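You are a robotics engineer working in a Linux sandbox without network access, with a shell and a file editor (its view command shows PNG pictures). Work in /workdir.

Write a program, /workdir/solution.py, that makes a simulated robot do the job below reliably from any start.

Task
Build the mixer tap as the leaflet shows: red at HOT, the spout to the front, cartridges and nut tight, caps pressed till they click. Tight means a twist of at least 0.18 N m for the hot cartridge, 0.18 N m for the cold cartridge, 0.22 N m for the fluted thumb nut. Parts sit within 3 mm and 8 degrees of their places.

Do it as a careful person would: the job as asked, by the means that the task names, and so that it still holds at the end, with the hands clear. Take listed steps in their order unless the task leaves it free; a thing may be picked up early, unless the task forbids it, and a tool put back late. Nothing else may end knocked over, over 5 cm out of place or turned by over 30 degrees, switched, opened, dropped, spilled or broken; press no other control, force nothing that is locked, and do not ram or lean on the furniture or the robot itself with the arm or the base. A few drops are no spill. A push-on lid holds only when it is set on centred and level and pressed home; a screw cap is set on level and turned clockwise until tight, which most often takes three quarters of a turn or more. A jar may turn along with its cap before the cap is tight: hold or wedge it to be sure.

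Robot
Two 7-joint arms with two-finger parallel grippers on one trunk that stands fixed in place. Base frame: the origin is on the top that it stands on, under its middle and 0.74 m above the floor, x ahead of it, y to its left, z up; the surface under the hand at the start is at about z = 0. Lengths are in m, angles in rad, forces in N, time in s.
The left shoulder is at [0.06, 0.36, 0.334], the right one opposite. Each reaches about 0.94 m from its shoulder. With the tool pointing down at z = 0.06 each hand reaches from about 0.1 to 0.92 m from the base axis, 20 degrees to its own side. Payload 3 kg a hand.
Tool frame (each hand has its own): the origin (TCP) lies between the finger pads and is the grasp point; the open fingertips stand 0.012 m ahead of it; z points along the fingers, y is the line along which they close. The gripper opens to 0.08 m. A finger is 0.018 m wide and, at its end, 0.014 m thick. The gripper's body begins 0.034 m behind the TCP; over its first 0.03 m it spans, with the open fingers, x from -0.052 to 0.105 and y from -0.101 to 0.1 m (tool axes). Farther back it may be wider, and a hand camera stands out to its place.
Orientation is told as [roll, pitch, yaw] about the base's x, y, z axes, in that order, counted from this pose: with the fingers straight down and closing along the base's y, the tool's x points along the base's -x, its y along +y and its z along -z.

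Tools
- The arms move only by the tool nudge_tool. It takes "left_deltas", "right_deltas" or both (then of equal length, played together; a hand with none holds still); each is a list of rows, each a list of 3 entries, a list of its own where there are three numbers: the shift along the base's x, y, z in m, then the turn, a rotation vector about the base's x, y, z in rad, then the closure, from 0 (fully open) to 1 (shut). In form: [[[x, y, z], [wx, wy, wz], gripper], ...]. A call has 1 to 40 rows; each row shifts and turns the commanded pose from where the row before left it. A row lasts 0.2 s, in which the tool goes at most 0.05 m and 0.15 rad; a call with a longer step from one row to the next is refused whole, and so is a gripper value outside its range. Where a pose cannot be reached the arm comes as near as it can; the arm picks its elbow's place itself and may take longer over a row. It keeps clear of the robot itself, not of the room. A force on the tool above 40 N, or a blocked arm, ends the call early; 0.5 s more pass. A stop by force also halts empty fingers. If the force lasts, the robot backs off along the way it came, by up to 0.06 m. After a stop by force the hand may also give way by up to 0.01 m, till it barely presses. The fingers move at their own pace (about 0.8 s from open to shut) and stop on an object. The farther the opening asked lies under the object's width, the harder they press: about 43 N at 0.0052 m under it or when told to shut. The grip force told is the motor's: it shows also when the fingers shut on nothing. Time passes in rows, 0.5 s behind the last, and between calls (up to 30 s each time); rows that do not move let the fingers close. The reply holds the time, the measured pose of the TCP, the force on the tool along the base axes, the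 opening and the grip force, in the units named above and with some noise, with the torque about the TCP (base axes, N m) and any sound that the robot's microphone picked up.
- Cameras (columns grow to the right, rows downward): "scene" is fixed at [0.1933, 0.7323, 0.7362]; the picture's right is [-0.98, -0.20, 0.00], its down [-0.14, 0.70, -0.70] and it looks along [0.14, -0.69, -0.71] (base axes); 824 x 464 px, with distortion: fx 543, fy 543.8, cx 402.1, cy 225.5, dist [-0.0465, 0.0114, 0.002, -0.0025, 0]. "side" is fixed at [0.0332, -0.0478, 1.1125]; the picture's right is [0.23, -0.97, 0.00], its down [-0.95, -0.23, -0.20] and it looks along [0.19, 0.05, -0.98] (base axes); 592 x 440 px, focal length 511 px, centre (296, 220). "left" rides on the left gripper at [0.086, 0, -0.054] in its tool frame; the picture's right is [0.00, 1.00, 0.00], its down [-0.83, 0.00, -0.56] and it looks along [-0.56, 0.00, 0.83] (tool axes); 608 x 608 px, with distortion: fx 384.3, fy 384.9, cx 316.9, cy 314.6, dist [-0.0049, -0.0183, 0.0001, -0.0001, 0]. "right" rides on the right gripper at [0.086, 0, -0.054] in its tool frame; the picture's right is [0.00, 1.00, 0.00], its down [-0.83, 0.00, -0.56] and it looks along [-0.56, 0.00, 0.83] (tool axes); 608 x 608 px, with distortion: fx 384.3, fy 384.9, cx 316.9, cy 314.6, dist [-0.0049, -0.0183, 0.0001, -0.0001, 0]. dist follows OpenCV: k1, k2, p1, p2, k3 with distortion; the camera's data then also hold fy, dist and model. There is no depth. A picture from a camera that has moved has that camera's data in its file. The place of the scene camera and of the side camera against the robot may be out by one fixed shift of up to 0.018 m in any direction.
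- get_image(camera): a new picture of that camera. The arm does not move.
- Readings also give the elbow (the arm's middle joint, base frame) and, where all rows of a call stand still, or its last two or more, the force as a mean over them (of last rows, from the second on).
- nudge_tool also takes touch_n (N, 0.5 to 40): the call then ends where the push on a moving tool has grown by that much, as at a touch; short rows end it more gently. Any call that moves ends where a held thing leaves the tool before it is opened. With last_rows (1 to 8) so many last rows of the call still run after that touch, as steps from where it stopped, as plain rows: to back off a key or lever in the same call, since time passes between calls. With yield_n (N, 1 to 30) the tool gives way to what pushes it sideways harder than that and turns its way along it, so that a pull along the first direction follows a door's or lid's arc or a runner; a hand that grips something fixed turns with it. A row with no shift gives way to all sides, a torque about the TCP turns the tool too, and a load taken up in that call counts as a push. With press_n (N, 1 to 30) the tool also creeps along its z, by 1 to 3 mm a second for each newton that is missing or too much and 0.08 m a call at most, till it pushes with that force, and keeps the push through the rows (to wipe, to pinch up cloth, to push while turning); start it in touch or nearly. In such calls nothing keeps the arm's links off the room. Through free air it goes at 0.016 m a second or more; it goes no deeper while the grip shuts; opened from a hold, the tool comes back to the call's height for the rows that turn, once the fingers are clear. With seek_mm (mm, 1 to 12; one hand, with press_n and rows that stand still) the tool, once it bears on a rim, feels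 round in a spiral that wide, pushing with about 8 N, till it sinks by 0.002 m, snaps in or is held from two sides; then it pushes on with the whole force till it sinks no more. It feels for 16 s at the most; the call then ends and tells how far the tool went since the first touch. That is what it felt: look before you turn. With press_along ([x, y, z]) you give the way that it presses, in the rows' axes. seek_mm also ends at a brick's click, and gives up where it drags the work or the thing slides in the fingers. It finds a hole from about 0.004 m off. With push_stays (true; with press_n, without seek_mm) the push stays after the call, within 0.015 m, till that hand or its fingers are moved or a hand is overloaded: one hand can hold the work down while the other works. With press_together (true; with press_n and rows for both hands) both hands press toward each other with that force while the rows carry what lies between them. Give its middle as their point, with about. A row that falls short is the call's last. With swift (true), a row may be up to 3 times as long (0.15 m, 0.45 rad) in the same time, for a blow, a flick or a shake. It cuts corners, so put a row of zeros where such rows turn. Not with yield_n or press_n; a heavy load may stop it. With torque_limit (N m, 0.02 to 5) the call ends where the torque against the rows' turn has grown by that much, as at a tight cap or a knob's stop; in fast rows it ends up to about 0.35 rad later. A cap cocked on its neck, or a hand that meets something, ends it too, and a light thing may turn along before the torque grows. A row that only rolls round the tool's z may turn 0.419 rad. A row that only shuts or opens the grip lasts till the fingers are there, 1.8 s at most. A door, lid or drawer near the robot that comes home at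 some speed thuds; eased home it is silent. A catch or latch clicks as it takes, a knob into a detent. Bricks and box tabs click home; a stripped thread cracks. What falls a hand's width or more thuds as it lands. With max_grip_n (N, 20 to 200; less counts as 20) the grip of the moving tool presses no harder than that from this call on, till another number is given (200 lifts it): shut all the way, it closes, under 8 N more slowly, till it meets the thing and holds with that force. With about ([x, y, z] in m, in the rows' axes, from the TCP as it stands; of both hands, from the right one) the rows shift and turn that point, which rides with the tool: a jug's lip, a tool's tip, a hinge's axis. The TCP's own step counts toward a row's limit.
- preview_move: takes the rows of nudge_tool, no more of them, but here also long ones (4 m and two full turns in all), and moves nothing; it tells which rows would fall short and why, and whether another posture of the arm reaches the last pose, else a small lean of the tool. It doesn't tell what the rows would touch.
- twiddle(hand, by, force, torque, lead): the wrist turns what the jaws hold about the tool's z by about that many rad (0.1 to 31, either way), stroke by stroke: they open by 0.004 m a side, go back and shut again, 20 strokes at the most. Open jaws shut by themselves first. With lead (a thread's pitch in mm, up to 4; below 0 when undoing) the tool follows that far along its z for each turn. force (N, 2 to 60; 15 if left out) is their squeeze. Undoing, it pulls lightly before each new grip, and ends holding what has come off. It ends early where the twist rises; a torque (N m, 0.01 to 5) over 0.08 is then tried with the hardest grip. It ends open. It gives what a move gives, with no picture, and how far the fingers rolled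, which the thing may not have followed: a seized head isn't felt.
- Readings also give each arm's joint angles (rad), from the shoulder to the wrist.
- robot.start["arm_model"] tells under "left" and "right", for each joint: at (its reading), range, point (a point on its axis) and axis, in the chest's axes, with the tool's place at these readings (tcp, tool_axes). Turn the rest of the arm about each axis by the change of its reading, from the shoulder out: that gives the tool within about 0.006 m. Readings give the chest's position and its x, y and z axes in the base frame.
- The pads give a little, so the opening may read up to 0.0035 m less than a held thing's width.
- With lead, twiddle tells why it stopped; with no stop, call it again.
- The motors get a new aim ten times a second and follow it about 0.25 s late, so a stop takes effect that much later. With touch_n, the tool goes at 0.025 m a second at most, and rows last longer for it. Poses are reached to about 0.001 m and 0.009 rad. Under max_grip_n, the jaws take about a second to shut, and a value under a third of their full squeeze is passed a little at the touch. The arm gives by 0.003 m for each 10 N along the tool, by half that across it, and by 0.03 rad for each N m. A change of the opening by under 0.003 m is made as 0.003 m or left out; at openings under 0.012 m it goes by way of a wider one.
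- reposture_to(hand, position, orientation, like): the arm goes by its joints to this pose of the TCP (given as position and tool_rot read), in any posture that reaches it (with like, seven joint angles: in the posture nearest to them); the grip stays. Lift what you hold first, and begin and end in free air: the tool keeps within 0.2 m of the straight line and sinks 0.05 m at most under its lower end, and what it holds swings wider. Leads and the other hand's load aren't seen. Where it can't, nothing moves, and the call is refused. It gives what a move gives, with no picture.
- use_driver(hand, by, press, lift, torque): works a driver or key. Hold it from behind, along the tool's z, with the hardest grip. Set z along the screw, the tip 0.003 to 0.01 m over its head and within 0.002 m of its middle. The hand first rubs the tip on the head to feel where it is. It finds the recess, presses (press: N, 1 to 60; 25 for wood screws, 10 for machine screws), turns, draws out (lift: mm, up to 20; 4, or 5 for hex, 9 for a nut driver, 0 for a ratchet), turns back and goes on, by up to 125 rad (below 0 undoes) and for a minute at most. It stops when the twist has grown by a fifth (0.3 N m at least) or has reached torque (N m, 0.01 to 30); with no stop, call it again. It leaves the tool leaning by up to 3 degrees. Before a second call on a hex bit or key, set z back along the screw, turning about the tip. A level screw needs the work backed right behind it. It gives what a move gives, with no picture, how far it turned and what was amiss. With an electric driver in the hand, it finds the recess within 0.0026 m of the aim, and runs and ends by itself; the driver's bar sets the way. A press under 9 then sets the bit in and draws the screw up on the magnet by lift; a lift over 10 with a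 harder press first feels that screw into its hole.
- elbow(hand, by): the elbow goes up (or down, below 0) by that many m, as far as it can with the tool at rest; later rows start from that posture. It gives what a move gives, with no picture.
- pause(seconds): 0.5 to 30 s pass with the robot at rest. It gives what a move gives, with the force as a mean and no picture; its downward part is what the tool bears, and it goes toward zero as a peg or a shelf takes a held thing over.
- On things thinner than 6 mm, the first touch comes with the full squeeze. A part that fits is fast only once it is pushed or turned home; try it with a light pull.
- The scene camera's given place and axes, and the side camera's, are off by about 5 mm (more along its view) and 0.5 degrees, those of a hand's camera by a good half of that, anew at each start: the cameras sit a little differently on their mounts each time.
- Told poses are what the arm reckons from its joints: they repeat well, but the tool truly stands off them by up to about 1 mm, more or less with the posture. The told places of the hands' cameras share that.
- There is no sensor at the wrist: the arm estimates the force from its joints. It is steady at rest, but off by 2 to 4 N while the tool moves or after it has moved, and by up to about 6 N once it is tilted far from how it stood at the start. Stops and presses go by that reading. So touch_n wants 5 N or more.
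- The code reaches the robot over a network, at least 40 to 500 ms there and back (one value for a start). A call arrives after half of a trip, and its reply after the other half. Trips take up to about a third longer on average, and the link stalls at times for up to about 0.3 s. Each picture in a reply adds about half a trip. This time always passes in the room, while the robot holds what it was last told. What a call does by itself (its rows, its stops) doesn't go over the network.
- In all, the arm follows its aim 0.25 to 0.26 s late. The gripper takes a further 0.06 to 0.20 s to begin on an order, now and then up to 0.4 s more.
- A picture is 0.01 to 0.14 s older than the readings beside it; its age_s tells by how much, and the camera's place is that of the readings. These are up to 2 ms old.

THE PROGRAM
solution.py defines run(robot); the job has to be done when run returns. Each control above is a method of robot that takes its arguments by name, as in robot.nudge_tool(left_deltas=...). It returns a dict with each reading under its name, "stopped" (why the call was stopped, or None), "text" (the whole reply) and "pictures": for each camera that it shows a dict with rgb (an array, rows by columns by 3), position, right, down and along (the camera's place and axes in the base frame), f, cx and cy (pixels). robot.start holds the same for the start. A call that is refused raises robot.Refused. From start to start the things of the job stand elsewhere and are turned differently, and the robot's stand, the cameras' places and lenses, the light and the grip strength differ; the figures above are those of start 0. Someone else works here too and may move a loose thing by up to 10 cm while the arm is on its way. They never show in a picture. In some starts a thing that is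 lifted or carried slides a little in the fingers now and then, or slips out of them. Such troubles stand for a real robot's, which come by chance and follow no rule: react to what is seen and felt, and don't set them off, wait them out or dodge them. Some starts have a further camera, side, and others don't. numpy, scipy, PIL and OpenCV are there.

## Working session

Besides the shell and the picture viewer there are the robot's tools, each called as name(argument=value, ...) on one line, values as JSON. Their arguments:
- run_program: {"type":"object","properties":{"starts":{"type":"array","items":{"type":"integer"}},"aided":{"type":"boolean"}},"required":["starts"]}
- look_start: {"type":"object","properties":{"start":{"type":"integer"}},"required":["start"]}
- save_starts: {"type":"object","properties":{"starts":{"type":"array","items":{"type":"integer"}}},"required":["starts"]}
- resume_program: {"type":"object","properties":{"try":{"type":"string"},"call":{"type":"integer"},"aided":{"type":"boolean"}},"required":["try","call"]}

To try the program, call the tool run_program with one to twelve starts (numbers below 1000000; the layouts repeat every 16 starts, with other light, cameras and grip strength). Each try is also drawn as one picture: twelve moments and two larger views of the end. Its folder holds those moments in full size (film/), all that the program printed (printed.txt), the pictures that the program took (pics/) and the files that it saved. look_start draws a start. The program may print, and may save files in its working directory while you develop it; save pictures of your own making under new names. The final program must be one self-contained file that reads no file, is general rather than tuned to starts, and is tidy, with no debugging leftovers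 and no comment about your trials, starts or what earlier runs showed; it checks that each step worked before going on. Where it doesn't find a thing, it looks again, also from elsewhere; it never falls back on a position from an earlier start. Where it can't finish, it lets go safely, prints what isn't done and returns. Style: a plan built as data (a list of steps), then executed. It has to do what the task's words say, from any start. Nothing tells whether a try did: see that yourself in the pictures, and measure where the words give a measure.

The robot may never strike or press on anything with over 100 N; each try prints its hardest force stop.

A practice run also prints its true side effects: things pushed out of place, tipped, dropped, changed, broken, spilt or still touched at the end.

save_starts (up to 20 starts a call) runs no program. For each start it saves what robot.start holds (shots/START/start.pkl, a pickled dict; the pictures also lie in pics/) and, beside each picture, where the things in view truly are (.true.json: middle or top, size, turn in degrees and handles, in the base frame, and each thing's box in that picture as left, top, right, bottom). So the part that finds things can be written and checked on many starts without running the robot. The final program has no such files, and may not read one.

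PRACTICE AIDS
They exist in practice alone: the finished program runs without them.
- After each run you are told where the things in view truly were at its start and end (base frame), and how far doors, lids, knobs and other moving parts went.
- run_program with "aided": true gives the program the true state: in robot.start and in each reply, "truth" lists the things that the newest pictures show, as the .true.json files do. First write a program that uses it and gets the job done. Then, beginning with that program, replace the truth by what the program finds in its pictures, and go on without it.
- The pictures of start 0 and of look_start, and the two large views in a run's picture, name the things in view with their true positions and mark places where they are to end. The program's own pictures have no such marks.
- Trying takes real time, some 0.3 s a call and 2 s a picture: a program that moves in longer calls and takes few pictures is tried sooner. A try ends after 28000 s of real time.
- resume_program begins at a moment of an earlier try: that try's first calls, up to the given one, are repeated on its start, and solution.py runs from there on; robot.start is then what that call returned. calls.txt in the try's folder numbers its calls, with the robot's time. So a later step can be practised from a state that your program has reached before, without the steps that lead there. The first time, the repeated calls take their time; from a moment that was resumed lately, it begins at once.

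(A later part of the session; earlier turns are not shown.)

View /workdir/tmp/side0.png

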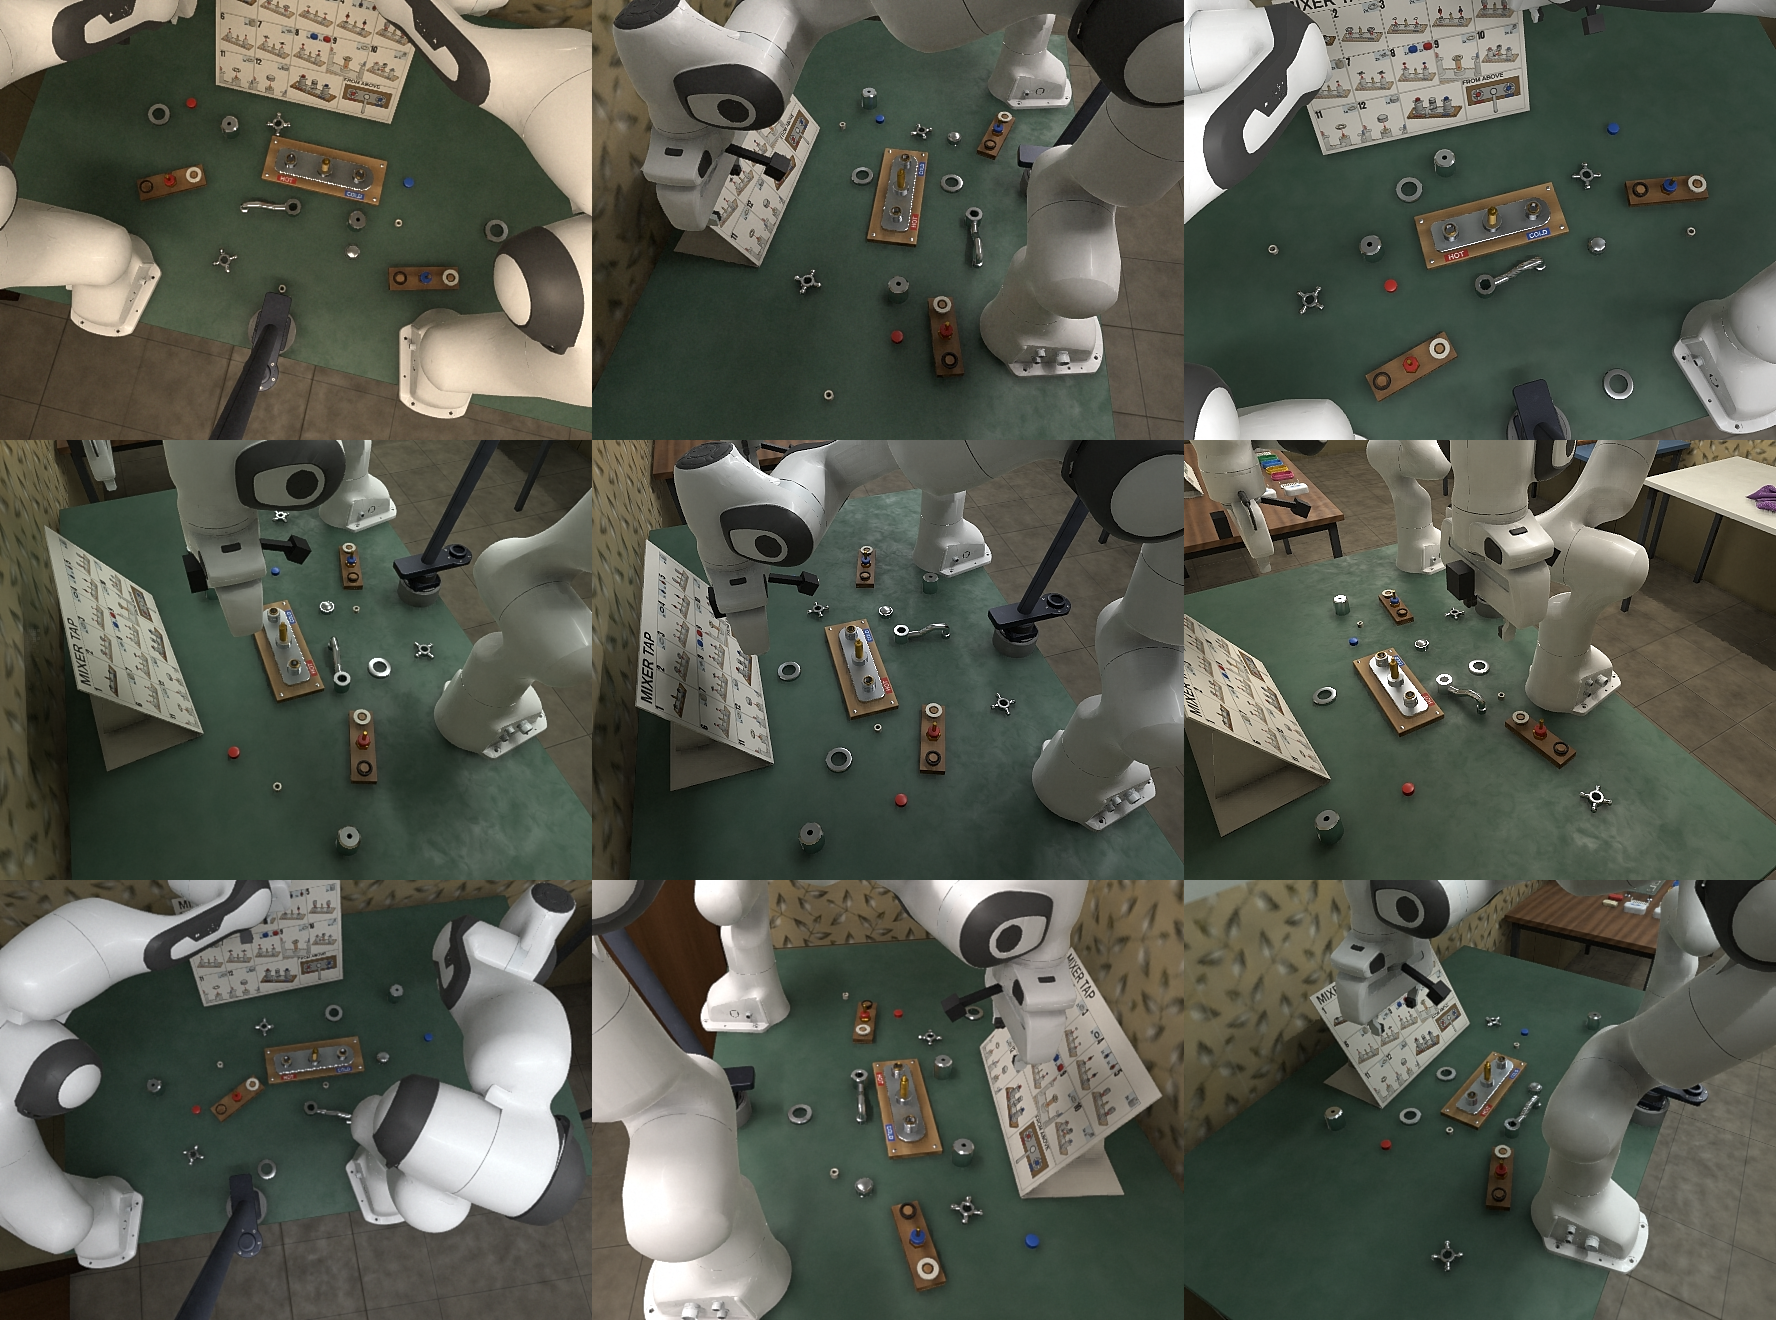

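View /workdir/tmp/scene0.png

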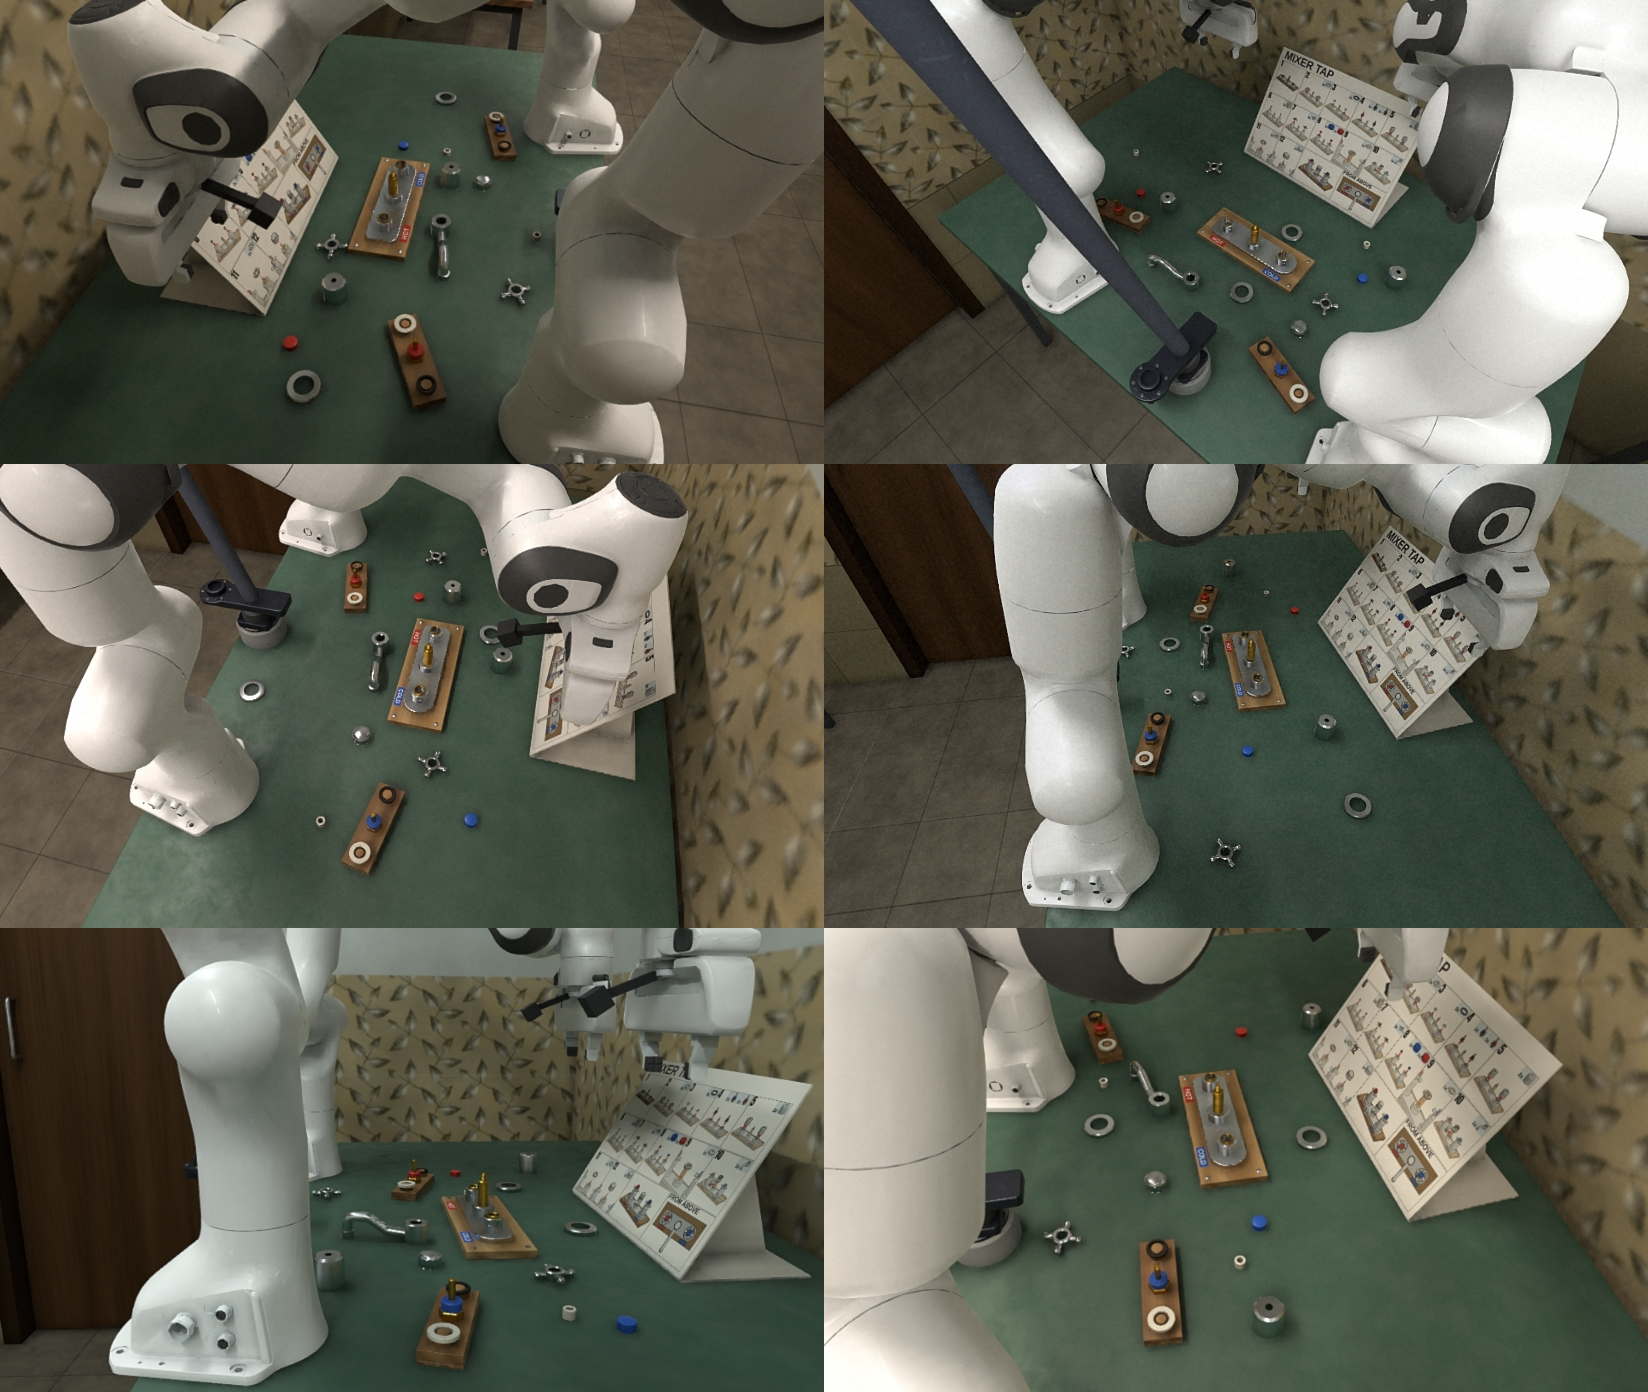

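```bash
cd /workdir; python3 -c "
import json,glob,pickle
for s in range(16):
    T={}
    for f in glob.glob(f'shots/{s}/pics/*.true.json'):
        j=json.load(open(f))
        for t in j['things']:
            T[(t['name'],tuple(t['centre']))]=t
        ks=set(j.keys())
    print('START',s,ks)
    print('  '+'; '.join(f\"{k[0]} {k[1][0]:.3f},{k[1][1]:.3f} y{T[k]['yaw']:.0f}\" for k in sorted(T)))
    if s<3:
      print({k[0]:(T[k]['size'],T[k]['foot_top_z']) for k in T})
    d=pickle.load(open(f'shots/{s}/start.pkl','rb'))
    print('  ',[(c,p['rgb'].shape[:2],p['f'],round(p['cx']),round(p['cy'])) for c,p in d['pictures'].items()], (d['pictures']['left']['position']-d['left_position']).round(4), d['pictures']['left']['along'])
"
```

```text
START 0 {'time_s', 'things'}
  bell shroud 0.270,-0.125 y-177; bell shroud 0.419,0.202 y-146; cold cartridge 0.183,-0.293 y-76; cross handle 0.122,0.138 y32; cross handle 0.456,0.099 y-169; hot cartridge 0.264,0.299 y-62; index cap 0.460,0.308 y-88; seal ring 0.170,-0.241 y-76; seal ring 0.239,0.346 y-62; slip ring 0.196,-0.346 y-76; slip ring 0.289,0.251 y-62; spindle bush 0.091,0.000 y59; spindle bush 0.291,-0.217 y-59; swivel spout 0.258,0.068 y-168; wide flange 0.325,-0.433 y21; wide flange 0.416,0.374 y-162
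{'wide flange': ([0.052, 0.052, 0.01], [0.0, 0.01]), 'seal ring': ([0.03, 0.03, 0.005], [0.024, 0.029]), 'bell shroud': ([0.041, 0.041, 0.043], [0.0, 0.043]), 'spindle bush': ([0.015, 0.015, 0.012], [0.0, 0.013]), 'cross handle': ([0.057, 0.057, 0.014], [0.0, 0.014]), 'slip ring': ([0.034, 0.034, 0.005], [0.024, 0.029]), 'swivel spout': ([0.036, 0.136, 0.046], [0.0, 0.046]), 'hot cartridge': ([0.029, 0.025, 0.056], [0.006, 0.063]), 'index cap': ([0.022, 0.022, 0.012], [0.0, 0.012]), 'cold cartridge': ([0.029, 0.025, 0.056], [0.006, 0.063])}
   [('scene', (464, 824), 543.0, 402, 226), ('right', (608, 608), 384.3, 317, 315), ('left', (608, 608), 384.3, 317, 315), ('side', (440, 592), 511.0, 296, 220)] [-0.086   0.0004  0.0543] [ 5.641e-01 -5.000e-04 -8.258e-01]
START 1 {'time_s', 'things'}
  bell shroud 0.293,0.319 y133; bell shroud 0.442,-0.232 y-176; cold cartridge 0.106,-0.152 y-109; cross handle 0.294,-0.140 y-155; cross handle 0.475,0.321 y-102; hot cartridge 0.196,0.396 y-78; index cap 0.283,0.410 y-97; seal ring 0.124,-0.100 y-109; seal ring 0.185,0.449 y-78; slip ring 0.089,-0.203 y-109; slip ring 0.206,0.343 y-78; spindle bush 0.386,0.534 y-176; spindle bush 0.495,-0.135 y115; swivel spout 0.148,0.170 y-173; wide flange 0.207,0.019 y70; wide flange 0.416,0.026 y-61
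{'wide flange': ([0.052, 0.052, 0.01], [0.0, 0.01]), 'seal ring': ([0.03, 0.03, 0.005], [0.024, 0.029]), 'bell shroud': ([0.041, 0.041, 0.043], [0.0, 0.043]), 'spindle bush': ([0.015, 0.015, 0.012], [0.0, 0.013]), 'cross handle': ([0.057, 0.057, 0.014], [0.0, 0.014]), 'slip ring': ([0.034, 0.034, 0.005], [0.024, 0.029]), 'swivel spout': ([0.036, 0.136, 0.046], [0.0, 0.046]), 'hot cartridge': ([0.029, 0.025, 0.056], [0.006, 0.063]), 'index cap': ([0.022, 0.022, 0.012], [0.0, 0.012]), 'cold cartridge': ([0.029, 0.025, 0.056], [0.006, 0.063])}
   [('scene', (464, 824), 459.9, 402, 226), ('right', (608, 608), 384.3, 317, 315), ('left', (608, 608), 384.3, 317, 315), ('side', (440, 592), 487.9, 296, 220)] [-0.0861  0.0003  0.0545] [ 0.5628 -0.001  -0.8265]
START 2 {'time_s', 'things'}
  bell shroud 0.382,0.192 y-78; bell shroud 0.514,0.021 y45; cold cartridge 0.350,-0.371 y-100; cross handle 0.321,0.318 y42; cross handle 0.421,-0.235 y-103; hot cartridge 0.161,0.171 y-76; index cap 0.309,0.175 y-96; seal ring 0.148,0.223 y-76; seal ring 0.359,-0.318 y-100; slip ring 0.174,0.118 y-76; slip ring 0.341,-0.424 y-100; spindle bush 0.260,-0.383 y-67; spindle bush 0.433,0.367 y-112; swivel spout 0.266,-0.036 y8; wide flange 0.039,-0.156 y-95; wide flange 0.484,0.100 y91
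{'wide flange': ([0.052, 0.052, 0.01], [0.0, 0.01]), 'seal ring': ([0.03, 0.03, 0.005], [0.024, 0.029]), 'bell shroud': ([0.041, 0.041, 0.043], [0.0, 0.043]), 'spindle bush': ([0.015, 0.015, 0.012], [0.0, 0.013]), 'cross handle': ([0.057, 0.057, 0.014], [0.0, 0.014]), 'slip ring': ([0.034, 0.034, 0.005], [0.024, 0.029]), 'swivel spout': ([0.036, 0.136, 0.046], [0.0, 0.046]), 'hot cartridge': ([0.029, 0.025, 0.056], [0.006, 0.063]), 'index cap': ([0.022, 0.022, 0.012], [0.0, 0.012]), 'cold cartridge': ([0.029, 0.025, 0.056], [0.006, 0.063])}
   [('scene', (464, 824), 508.7, 402, 226), ('right', (608, 608), 384.3, 317, 315), ('left', (608, 608), 384.3, 317, 315), ('side', (440, 592), 591.9, 296, 220)] [-0.0859  0.0002  0.0544] [ 5.631e-01  7.000e-04 -8.264e-01]
START 3 {'time_s', 'things'}
  bell shroud 0.388,0.514 y-179; bell shroud 0.487,-0.150 y-134; cold cartridge 0.129,-0.131 y-106; cross handle 0.071,0.174 y-68; cross handle 0.241,-0.387 y109; hot cartridge 0.294,0.352 y-110; index cap 0.537,0.289 y-66; seal ring 0.144,-0.079 y-106; seal ring 0.313,0.402 y-110; slip ring 0.114,-0.183 y-106; slip ring 0.276,0.301 y-110; spindle bush 0.170,0.012 y124; spindle bush 0.476,0.382 y-124; swivel spout 0.273,0.155 y-10; wide flange 0.185,0.187 y76; wide flange 0.496,-0.331 y-117
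   [('scene', (464, 824), 473.8, 402, 226), ('right', (608, 608), 384.3, 317, 315), ('left', (608, 608), 384.3, 317, 315), ('side', (440, 592), 474.2, 296, 220)] [-0.086   0.0001  0.0545] [ 5.617e-01  3.000e-04 -8.273e-01]
START 4 {'time_s', 'things'}
  bell shroud 0.127,-0.237 y49; bell shroud 0.546,0.327 y-167; cold cartridge 0.268,-0.361 y-107; cross handle 0.106,0.161 y90; cross handle 0.427,-0.235 y5; hot cartridge 0.277,0.197 y-111; index cap 0.377,0.302 y-60; seal ring 0.284,-0.310 y-107; seal ring 0.296,0.247 y-111; slip ring 0.252,-0.413 y-107; slip ring 0.258,0.146 y-111; spindle bush 0.377,0.143 y14; spindle bush 0.411,-0.342 y165; swivel spout 0.205,-0.076 y-102; wide flange 0.468,0.189 y-57; wide flange 0.527,-0.059 y75
   [('scene', (464, 824), 611.2, 402, 226), ('right', (608, 608), 384.3, 317, 315), ('left', (608, 608), 384.3, 317, 315), ('side', (440, 592), 463.9, 296, 220)] [-0.086  -0.0001  0.0547] [ 0.5619 -0.002  -0.8271]
START 5 {'time_s', 'things'}
  bell shroud 0.368,-0.206 y93; bell shroud 0.610,0.438 y-27; cold cartridge 0.238,-0.135 y-93; cross handle 0.110,-0.024 y-108; cross handle 0.186,0.625 y39; hot cartridge 0.187,0.460 y-80; index cap 0.464,0.431 y58; seal ring 0.177,0.513 y-80; seal ring 0.241,-0.081 y-93; slip ring 0.197,0.407 y-80; slip ring 0.235,-0.189 y-93; spindle bush 0.184,0.317 y105; spindle bush 0.351,-0.110 y-149; swivel spout 0.261,0.273 y-161; wide flange 0.171,0.204 y156; wide flange 0.517,0.111 y136
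   [('scene', (464, 824), 611.0, 402, 226), ('right', (608, 608), 384.3, 317, 315), ('left', (608, 608), 384.3, 317, 315), ('side', (440, 592), 467.3, 296, 220)] [-0.086   0.0001  0.0546] [ 5.621e-01 -2.000e-04 -8.271e-01]
START 6 {'time_s', 'things'}
  bell shroud 0.350,0.212 y37; bell shroud 0.538,-0.496 y-91; cold cartridge 0.172,-0.518 y-60; cross handle 0.154,0.128 y-114; cross handle 0.494,-0.103 y-5; hot cartridge 0.290,-0.005 y-58; index cap 0.275,0.110 y27; seal ring 0.145,-0.471 y-60; seal ring 0.262,0.041 y-58; slip ring 0.199,-0.565 y-60; slip ring 0.319,-0.051 y-58; spindle bush 0.295,-0.251 y46; spindle bush 0.396,0.033 y159; swivel spout 0.212,-0.244 y-23; wide flange 0.089,-0.060 y22; wide flange 0.509,-0.310 y3
   [('scene', (464, 824), 524.6, 402, 226), ('right', (608, 608), 384.3, 317, 315), ('left', (608, 608), 384.3, 317, 315), ('side', (440, 592), 413.5, 296, 220)] [-0.086   0.0001  0.0546] [ 5.621e-01  1.000e-04 -8.271e-01]
START 7 {'time_s', 'things'}
  bell shroud 0.459,-0.181 y135; bell shroud 0.474,0.060 y34; cold cartridge 0.341,-0.348 y-83; cross handle 0.440,-0.296 y-113; cross handle 0.472,0.183 y170; hot cartridge 0.321,0.264 y-101; index cap 0.410,0.291 y-101; seal ring 0.332,0.317 y-101; seal ring 0.334,-0.294 y-83; slip ring 0.310,0.211 y-101; slip ring 0.347,-0.401 y-83; spindle bush 0.213,-0.186 y87; spindle bush 0.281,0.388 y38; swivel spout 0.281,-0.001 y-4; wide flange 0.152,-0.026 y122; wide flange 0.604,0.269 y-113
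   [('scene', (464, 824), 477.3, 402, 226), ('right', (608, 608), 384.3, 317, 315), ('left', (608, 608), 384.3, 317, 315), ('side', (440, 592), 483.0, 296, 220)] [-0.0867  0.0001  0.0538] [ 0.5619  0.     -0.8273]
START 8 {'time_s', 'things'}
  bell shroud 0.227,-0.288 y-129; bell shroud 0.621,0.400 y-36; cold cartridge 0.158,-0.060 y-100; cross handle 0.217,0.554 y-147; cross handle 0.495,-0.152 y-100; hot cartridge 0.212,0.352 y-67; index cap 0.477,0.397 y52; seal ring 0.167,-0.007 y-100; seal ring 0.191,0.401 y-67; slip ring 0.148,-0.114 y-100; slip ring 0.234,0.302 y-67; spindle bush 0.375,0.293 y-75; spindle bush 0.382,-0.079 y17; swivel spout 0.244,0.172 y-7; wide flange 0.482,0.297 y15; wide flange 0.490,0.123 y-44
   [('scene', (464, 824), 452.9, 402, 226), ('right', (608, 608), 384.3, 317, 315), ('left', (608, 608), 384.3, 317, 315), ('side', (440, 592), 445.1, 296, 220)] [-0.086  -0.0001  0.0543] [ 0.5629  0.0015 -0.8265]
START 9 {'time_s', 'things'}
  bell shroud 0.493,0.202 y119; bell shroud 0.515,-0.243 y115; cold cartridge 0.248,-0.251 y-123; cross handle 0.053,0.215 y-93; cross handle 0.489,-0.032 y-111; hot cartridge 0.271,0.355 y-70; index cap 0.445,0.304 y-52; seal ring 0.252,0.405 y-70; seal ring 0.277,-0.206 y-123; slip ring 0.218,-0.297 y-123; slip ring 0.289,0.304 y-70; spindle bush 0.469,-0.180 y151; spindle bush 0.478,0.461 y-91; swivel spout 0.257,0.152 y-7; wide flange 0.158,0.122 y-34; wide flange 0.380,0.299 y111
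   [('scene', (464, 824), 611.2, 402, 226), ('right', (608, 608), 384.3, 317, 315), ('left', (608, 608), 384.3, 317, 315), ('side', (440, 592), 442.7, 296, 220)] [-0.086   0.0005  0.0545] [ 5.631e-01 -2.000e-04 -8.264e-01]
START 10 {'time_s', 'things'}
  bell shroud 0.168,-0.169 y-162; bell shroud 0.230,0.200 y17; cold cartridge 0.238,-0.311 y-97; cross handle 0.152,0.062 y-163; cross handle 0.450,-0.198 y111; hot cartridge 0.332,0.258 y-74; index cap 0.409,0.228 y-35; seal ring 0.244,-0.258 y-97; seal ring 0.317,0.310 y-74; slip ring 0.232,-0.365 y-97; slip ring 0.347,0.206 y-74; spindle bush 0.219,-0.057 y94; spindle bush 0.455,-0.385 y38; swivel spout 0.240,0.067 y-1; wide flange 0.226,-0.486 y-173; wide flange 0.229,0.339 y174
   [('scene', (464, 824), 576.5, 402, 226), ('right', (608, 608), 384.3, 317, 315), ('left', (608, 608), 384.3, 317, 315), ('side', (440, 592), 502.3, 296, 220)] [-0.0861  0.0002  0.055 ] [ 5.617e-01 -3.000e-04 -8.274e-01]
START 11 {'time_s', 'things'}
  bell shroud 0.204,-0.167 y125; bell shroud 0.532,0.045 y-122; cold cartridge 0.188,-0.303 y-82; cross handle 0.141,0.162 y-108; cross handle 0.500,-0.341 y-113; hot cartridge 0.338,0.116 y-97; index cap 0.500,0.159 y-93; seal ring 0.181,-0.249 y-82; seal ring 0.345,0.170 y-97; slip ring 0.195,-0.356 y-82; slip ring 0.332,0.063 y-97; spindle bush 0.189,-0.436 y29; spindle bush 0.267,0.075 y-112; swivel spout 0.226,-0.054 y46; wide flange 0.451,0.050 y-172; wide flange 0.488,-0.039 y-177
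   [('scene', (464, 824), 522.4, 402, 226), ('right', (608, 608), 384.3, 317, 315), ('left', (608, 608), 384.3, 317, 315), ('side', (440, 592), 376.8, 296, 220)] [-0.0863  0.0003  0.0545] [ 0.5633 -0.0016 -0.8263]
START 12 {'time_s', 'things'}
  bell shroud 0.303,0.012 y165; bell shroud 0.479,0.618 y31; cold cartridge 0.188,0.068 y-75; cross handle 0.224,-0.087 y179; cross handle 0.377,0.495 y-106; hot cartridge 0.183,0.541 y-104; index cap 0.308,0.553 y-78; seal ring 0.174,0.120 y-75; seal ring 0.196,0.594 y-104; slip ring 0.170,0.489 y-104; slip ring 0.202,0.016 y-75; spindle bush 0.417,0.105 y-148; spindle bush 0.479,0.426 y-64; swivel spout 0.239,0.348 y179; wide flange 0.182,0.711 y38; wide flange 0.400,0.025 y-94
   [('scene', (464, 824), 432.9, 402, 226), ('right', (608, 608), 384.3, 317, 315), ('left', (608, 608), 384.3, 317, 315), ('side', (440, 592), 508.4, 296, 220)] [-0.0861  0.      0.0545] [ 0.5643  0.0013 -0.8256]
START 13 {'time_s', 'things'}
  bell shroud 0.112,-0.159 y53; bell shroud 0.114,-0.074 y33; cold cartridge 0.220,-0.396 y-121; cross handle 0.358,0.128 y-23; cross handle 0.526,-0.167 y168; hot cartridge 0.117,0.092 y-61; index cap 0.365,0.059 y-93; seal ring 0.091,0.139 y-61; seal ring 0.247,-0.350 y-121; slip ring 0.143,0.044 y-61; slip ring 0.193,-0.443 y-121; spindle bush 0.417,0.056 y-101; spindle bush 0.461,-0.126 y143; swivel spout 0.235,-0.042 y5; wide flange 0.378,-0.597 y-1; wide flange 0.520,-0.066 y-106
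   [('scene', (464, 824), 544.9, 402, 226), ('right', (608, 608), 384.3, 317, 315), ('left', (608, 608), 384.3, 317, 315), ('side', (440, 592), 604.4, 296, 220)] [-0.086   0.0002  0.0543] [ 5.622e-01 -6.000e-04 -8.270e-01]
START 14 {'time_s', 'things'}
  bell shroud 0.128,-0.138 y107; bell shroud 0.484,-0.218 y-11; cold cartridge 0.269,-0.347 y-75; cross handle 0.383,-0.376 y-72; cross handle 0.504,-0.074 y67; hot cartridge 0.257,0.174 y-87; index cap 0.485,0.133 y83; seal ring 0.254,0.228 y-87; seal ring 0.255,-0.295 y-75; slip ring 0.260,0.120 y-87; slip ring 0.282,-0.399 y-75; spindle bush 0.142,-0.204 y-54; spindle bush 0.353,0.273 y-100; swivel spout 0.244,-0.104 y-5; wide flange 0.111,0.190 y-9; wide flange 0.443,-0.544 y-131
   [('scene', (464, 824), 512.8, 402, 226), ('right', (608, 608), 384.3, 317, 315), ('left', (608, 608), 384.3, 317, 315), ('side', (440, 592), 604.4, 296, 220)] [-0.086   0.0003  0.0545] [ 5.635e-01 -1.000e-04 -8.261e-01]
START 15 {'time_s', 'things'}
  bell shroud 0.104,0.235 y-35; bell shroud 0.269,-0.258 y87; cold cartridge 0.349,-0.174 y-92; cross handle 0.496,0.167 y-168; cross handle 0.502,-0.058 y-6; hot cartridge 0.268,0.403 y-84; index cap 0.410,0.389 y-72; seal ring 0.262,0.457 y-84; seal ring 0.351,-0.120 y-92; slip ring 0.274,0.350 y-84; slip ring 0.348,-0.228 y-92; spindle bush 0.171,-0.179 y-92; spindle bush 0.366,0.354 y43; swivel spout 0.228,0.142 y128; wide flange 0.302,-0.409 y-165; wide flange 0.494,0.064 y-15
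   [('scene', (464, 824), 503.5, 402, 226), ('right', (608, 608), 384.3, 317, 315), ('left', (608, 608), 384.3, 317, 315), ('side', (440, 592), 474.2, 296, 220)] [-0.0859  0.0003  0.0546] [ 5.619e-01  6.000e-04 -8.272e-01]
```

```bash
cd /workdir; mkdir -p dev; cat > dev/base.py <<'EOF'
import numpy as np, pickle, time, cv2
from scipy.spatial.transform import Rotation as Rot
R0 = np.diag([-1.0, 1.0, -1.0])
def rmat(rpy): return Rot.from_euler('xyz', rpy).as_matrix() @ R0
def ori(yaw=0, pitch=0, roll=0): return rmat([roll, pitch, yaw])
CAMP = np.array([0.086, 0, -0.054]); CAMA = np.array([-0.5625, 0, 0.8268])
class Dev:
    def __init__(s, robot):
        s.r = robot; s.last = robot.start; s.n = 0
        s.g = {h: float(np.clip(1 - s.last[h + '_width'] / 0.08, 0, 1)) for h in ('left', 'right')}
    def pos(s, h): return np.array(s.last[h + '_position'])
    def rot(s, h): return rmat(s.last[h + '_tool_rot'])
    def call(s, name, **kw):
        t = time.time(); r = getattr(s.r, name)(**kw)
        if 'left_position' in r: s.last = r
        return r
    def show(s, h, tag=''):
        r = s.last
        print(tag, 't', r['time_s'], r[h + '_position'], r[h + '_tool_rot'], 'F', r[h + '_force'], 'T', r[h + '_ft_torque'], 'w', r[h + '_width'], r[h + '_grip_force'], 'stop', r['stopped'])
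        ex = [l for l in r['text'].split('\n') if not l.startswith(('left_', 'right_', 'chest', 'time_s'))]
        if ex: print('    ', ex)
    def move(s, h, p=None, R=None, g=None, step=0.045, tail=0, **kw):
        p0, Ra = s.pos(h), s.rot(h)
        p = p0 if p is None else np.array(p, float); R = Ra if R is None else R
        if g is not None: s.g[h] = g
        w = Rot.from_matrix(R @ Ra.T).as_rotvec(); d = p - p0
        n = int(max(1, np.ceil(np.linalg.norm(d) / step), np.ceil(np.linalg.norm(w) / 0.14)))
        rows = [[(d / n).tolist(), (w / n).tolist(), s.g[h]]] * n + [[[0, 0, 0], [0, 0, 0], s.g[h]]] * tail
        for i in range(0, len(rows), 40):
            r = s.call('nudge_tool', **{h + '_deltas': rows[i:i + 40]}, **kw)
            if r['stopped']: break
        return r
    def grip(s, h, g, **kw):
        s.g[h] = g
        return s.call('nudge_tool', **{h + '_deltas': [[[0, 0, 0], [0, 0, 0], g]]}, **kw)
    def aim(s, h, target, dist, yaw=0, pitch=0):
        R = ori(yaw, pitch)
        return s.move(h, np.array(target) - R @ CAMA * dist - R @ CAMP, R)
    def snap(s, cam, name):
        r = s.call('get_image', camera=cam); p = dict(r['pictures'][cam])
        p['truth'] = r.get('truth'); p['state'] = {k: v for k, v in s.last.items() if k.startswith(('left_', 'right_'))}
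        pickle.dump(p, open(name + '.pkl', 'wb')); cv2.imwrite(name + '.png', p['rgb'][:, :, ::-1])
        return p
EOF
cat > dev/e1.py <<'EOF'
def run(robot):
    d = Dev(robot)
    print(type(robot), [a for a in dir(robot) if not a.startswith('_')])
    print(robot.start.get('truth'))
    t=time.time()
    r = d.move('right', [0.45, -0.35, 0.35]); d.show('right'); print(r['text']); print(list(r.keys()), list(r['pictures'].keys()), time.time()-t)
    d.move('left', [0.42, 0.3, 0.35]); d.show('left')
    d.aim('left', [0.60, 0.04, 0.10], 0.33, 0, -0.25); d.show('left')
    t=time.time(); r=robot.get_image(camera='left'); print(r['text'], list(r.keys()), time.time()-t)
    d.snap('left', 'leaf0')
    for i,(y,x,z) in enumerate([(0.14,0.63,0.15),(0.04,0.63,0.15),(-0.06,0.63,0.15),(0.14,0.57,0.07),(0.04,0.57,0.07),(-0.06,0.57,0.07)]):
        d.aim('left', [x, y, z], 0.2, 0, -0.25); d.show('left')
        d.snap('left', 'leaf%d'%(i+1))
    d.aim('left', [0.36, -0.02, 0.03], 0.3, 0, 0.6); d.show('left'); d.snap('left','top0')
    d.aim('left', [0.36, -0.02, 0.03], 0.25, 0, 0.0); d.show('left'); d.snap('left','top1')
EOF
cat dev/base.py dev/e1.py > solution.py
```

```text
(no output)
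```

run_program(starts=[0], aided=true)

```text
start 0: the program ran to its end; ended at 23 s after 21 calls; force stops 0; side effects: none; picture: runs/002_start0/film.png
truly, at the start (base frame, m): wide flange middle [0.416, 0.374, 0.005], turned -162.0 degrees; seal ring middle [0.239, 0.346, 0.027], turned -62.0 degrees; bell shroud middle [0.419, 0.202, 0.022], turned -146.0 degrees; spindle bush middle [0.091, 0.0, 0.006], turned 59.0 degrees; cross handle middle [0.122, 0.138, 0.007], turned 32.0 degrees; slip ring middle [0.289, 0.251, 0.027], turned -62.0 degrees; wide flange middle [0.325, -0.433, 0.005], turned 21.0 degrees; seal ring middle [0.17, -0.241, 0.027], turned -76.0 degrees; bell shroud middle [0.27, -0.125, 0.022], turned -177.0 degrees; spindle bush middle [0.291, -0.217, 0.006], turned -59.0 degrees; cross handle middle [0.456, 0.099, 0.007], turned -169.0 degrees; slip ring middle [0.196, -0.346, 0.027], turned -76.0 degrees; swivel spout middle [0.258, 0.068, 0.023], turned -168.0 degrees; hot cartridge middle [0.264, 0.299, 0.034], turned -62.0 degrees; index cap middle [0.46, 0.308, 0.006], turned -88.0 degrees; cold cartridge middle [0.183, -0.293, 0.034], turned -76.0 degrees
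truly, at the end (base frame, m): wide flange middle [0.416, 0.374, 0.005], turned -162.0 degrees; seal ring middle [0.239, 0.346, 0.027], turned -62.0 degrees; bell shroud middle [0.419, 0.202, 0.022], turned -146.0 degrees; spindle bush middle [0.091, 0.0, 0.006], turned 59.0 degrees; cross handle middle [0.122, 0.138, 0.007], turned 32.0 degrees; slip ring middle [0.289, 0.251, 0.027], turned -62.0 degrees; wide flange middle [0.325, -0.433, 0.005], turned 21.0 degrees; seal ring middle [0.17, -0.241, 0.027], turned -76.0 degrees; bell shroud middle [0.27, -0.125, 0.022], turned -177.0 degrees; spindle bush middle [0.291, -0.217, 0.006], turned -59.0 degrees; cross handle middle [0.456, 0.099, 0.007], turned -169.0 degrees; slip ring middle [0.196, -0.346, 0.027], turned -76.0 degrees; swivel spout middle [0.258, 0.068, 0.023], turned -168.0 degrees; hot cartridge middle [0.264, 0.299, 0.034], turned -62.0 degrees; index cap middle [0.46, 0.308, 0.006], turned -88.0 degrees; cold cartridge middle [0.183, -0.293, 0.034], turned -76.0 degrees

chest axes: [[1.0, 0.0, 0.0], [0.0, 1.0, 0.0], [0.0, 0.0, 1.0]]
['stopped', 'text', 'time_s', 'left_position', 'left_tool_rot', 'left_force', 'left_ft_torque', 'left_width', 'left_grip_force', 'left_joint angles', 'left_elbow', 'right_position', 'right_tool_rot', 'right_force', 'right_ft_torque', 'right_width', 'right_grip_force', 'right_joint angles', 'right_elbow', "right joints allow a turn about the tool's z of", 'chest position', 'chest axes', 'truth', 'pictures'] [] 1.4553823471069336
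 t 3.9 [0.42, 0.2995, 0.3505] [0.002, -0.005, -0.002] F [0.5, 2.3, -0.5] T [-0.24, 0.09, 0.01] w 0.0801 0.1 stop None
     ["left joints allow a turn about the tool's z of: [4.712, -2.793]"]
 t 6.0 [0.449, 0.0401, 0.2871] [-0.002, -0.246, 0.001] F [-0.3, 2.5, -0.1] T [-0.22, -0.04, 0.0] w 0.0801 0.1 stop None
     ["left joints allow a turn about the tool's z of: [4.538, -1.92]"]
taken ['stopped', 'text', 'taken', 'truth', 'pictures'] 0.8559331893920898
 t 8.4 [0.5774, 0.1408, 0.251] [0.0, -0.246, -0.002] F [-0.6, 0.7, 0.6] T [-0.23, 0.05, -0.01] w 0.0801 0.0 stop None
     ["left joints allow a turn about the tool's z of: [4.189, -1.396]"]
 t 10.0 [0.5766, 0.0389, 0.2517] [0.004, -0.249, 0.0] F [-0.9, 1.3, 0.3] T [-0.24, 0.09, 0.03] w 0.0801 0.1 stop None
     ["left joints allow a turn about the tool's z of: [4.887, -1.222]"]
 t 11.7 [0.5764, -0.0598, 0.2517] [-0.002, -0.257, 0.004] F [1.0, 1.2, 0.4] T [-0.24, 0.03, 0.16] w 0.0801 0.0 stop None
     ["left joints allow a turn about the tool's z of: [4.887, -1.047]"]
 t 14.4 [0.5179, 0.1397, 0.1713] [-0.002, -0.244, 0.002] F [0.5, 0.6, 0.0] T [-0.18, -0.01, 0.09] w 0.0801 0.1 stop None
     ["left joints allow a turn about the tool's z of: [4.887, -1.222]"]
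 t 16.0 [0.517, 0.0387, 0.1713] [0.003, -0.253, -0.004] F [0.1, 1.2, -0.6] T [-0.27, 0.05, 0.11] w 0.0801 0.0 stop None
     ["left joints allow a turn about the tool's z of: [5.061, -1.047]"]
 t 18.4 [0.5156, -0.0578, 0.1713] [-0.005, -0.251, -0.001] F [-0.1, 0.4, -0.3] T [-0.11, 0.09, -0.06] w 0.0801 0.1 stop None
     ["left joints allow a turn about the tool's z of: [5.061, -1.92]"]
 t 21.1 [0.4014, -0.0205, 0.2369] [0.005, 0.604, 0.004] F [1.4, -0.6, -2.3] T [-0.15, 0.44, 0.02] w 0.0801 0.1 stop None
     ["left joints allow a turn about the tool's z of: [5.236, -1.396]"]
 t 23.1 [0.3057, -0.02, 0.1832] [0.004, -0.005, 0.002] F [1.4, 1.6, 0.9] T [-0.24, 0.29, 0.15] w 0.0801 0.0 stop None
     ["left joints allow a turn about the tool's z of: [4.538, -1.047]"]
```

```bash
cd /workdir; ls -R runs/002_start0 | head -80; head -c 1500 runs/002_start0/printed.txt; cat runs/002_start0/calls.txt | cut -c1-200 | head; cd runs/002_start0; python3 -c "
from PIL import Image
import glob
f=lambda n: Image.open(glob.glob('**/'+n+'.png',recursive=True)[0]).rotate(180)
im=Image.new('RGB',(608*3,608*2))
for i in range(6): im.paste(f('leaf%d'%(i+1)),((i%3)*608,(i//3)*608))
im.save('/workdir/tmp/a.png')
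im=Image.new('RGB',(608*3,608))
for i,n in enumerate(['leaf0','top0','top1']): im.paste(f(n),((i%3)*608,(i//3)*608))
im.save('/workdir/tmp/b.png')
"
```

```text
runs/002_start0:
calls.txt
film
film.png
leaf0.pkl
leaf0.png
leaf1.pkl
leaf1.png
leaf2.pkl
leaf2.png
leaf3.pkl
leaf3.png
leaf4.pkl
leaf4.png
leaf5.pkl
leaf5.png
leaf6.pkl
leaf6.png
pics
printed.txt
solution.py
top0.pkl
top0.png
top1.pkl
top1.png

runs/002_start0/film:
00_0s.png
01_0s.png
02_6s.png
03_6s.png
04_6s.png
05_12s.png
06_12s.png
07_18s.png
08_18s.png
09_18s.png
10_23s.png
11_23s.png

runs/002_start0/pics:
000_left.json
000_left.png
000_right.json
000_right.png
000_scene.json
000_scene.png
000_side.json
000_side.png
005_left.json
005_left.png
006_left.json
006_left.png
008_left.json
008_left.png
010_left.json
010_left.png
013_left.json
013_left.png
015_left.json
015_left.png
017_left.json
017_left.png
020_left.json
020_left.png
022_left.json
022_left.png
024_left.json
024_left.png
<class '__main__.Robot'> ['Refused', 'start']
[{'name': 'wide flange', 'centre': [0.416, 0.374, 0.005], 'size': [0.052, 0.052, 0.01], 'yaw': -162.0, 'tilt': 0, 'foot_top_z': [0.0, 0.01]}, {'name': 'seal ring', 'centre': [0.239, 0.346, 0.027], 'size': [0.03, 0.03, 0.005], 'yaw': -62.0, 'tilt': 0, 'foot_top_z': [0.024, 0.029]}, {'name': 'bell shroud', 'centre': [0.419, 0.202, 0.022], 'size': [0.041, 0.041, 0.043], 'yaw': -146.0, 'tilt': 0, 'foot_top_z': [0.0, 0.043]}, {'name': 'spindle bush', 'centre': [0.091, 0.0, 0.006], 'size': [0.015, 0.015, 0.012], 'yaw': 59.0, 'tilt': 0, 'foot_top_z': [0.0, 0.013]}, {'name': 'cross handle', 'centre': [0.122, 0.138, 0.007], 'size': [0.057, 0.057, 0.014], 'yaw': 32.0, 'tilt': 0, 'foot_top_z': [0.0, 0.014]}, {'name': 'slip ring', 'centre': [0.289, 0.251, 0.027], 'size': [0.034, 0.034, 0.005],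 'yaw': -62.0, 'tilt': 0, 'foot_top_z': [0.024, 0.029]}, {'name': 'wide flange', 'centre': [0.325, -0.433, 0.005], 'size': [0.052, 0.052, 0.01], 'yaw': 21.0, 'tilt': 0, 'foot_top_z': [0.0, 0.01]}, {'name': 'seal ring', 'centre': [0.17, -0.241, 0.027], 'size': [0.03, 0.03, 0.005], 'yaw': -76.0, 'tilt': 0, 'foot_top_z': [0.024, 0.029]}, {'name': 'bell shroud', 'centre': [0.27, -0.125, 0.022], 'size': [0.041, 0.041, 0.043], 'yaw': -177.0, 'tilt': 0, 'foot_top_z': [0.0, 0.043]}, {'name': 'spindle bush', 'centre': [0.291, -0.217, 0.006], 'size': [0.015, 0.015, 0.012], 'yaw': -59.0, 'tilt': 0, 'foot_top_z': [0.0, 0.013]}, {'name': 'cross handle', 'centre': [0.1 2.6 s nudge_tool
2 3.9 s nudge_tool
3 6.0 s nudge_tool
4 6.5 s get_image
5 6.8 s get_image
6 8.4 s nudge_tool
7 8.6 s get_image
8 10.0 s nudge_tool
9 10.2 s get_image
10 11.7 s nudge_tool
```

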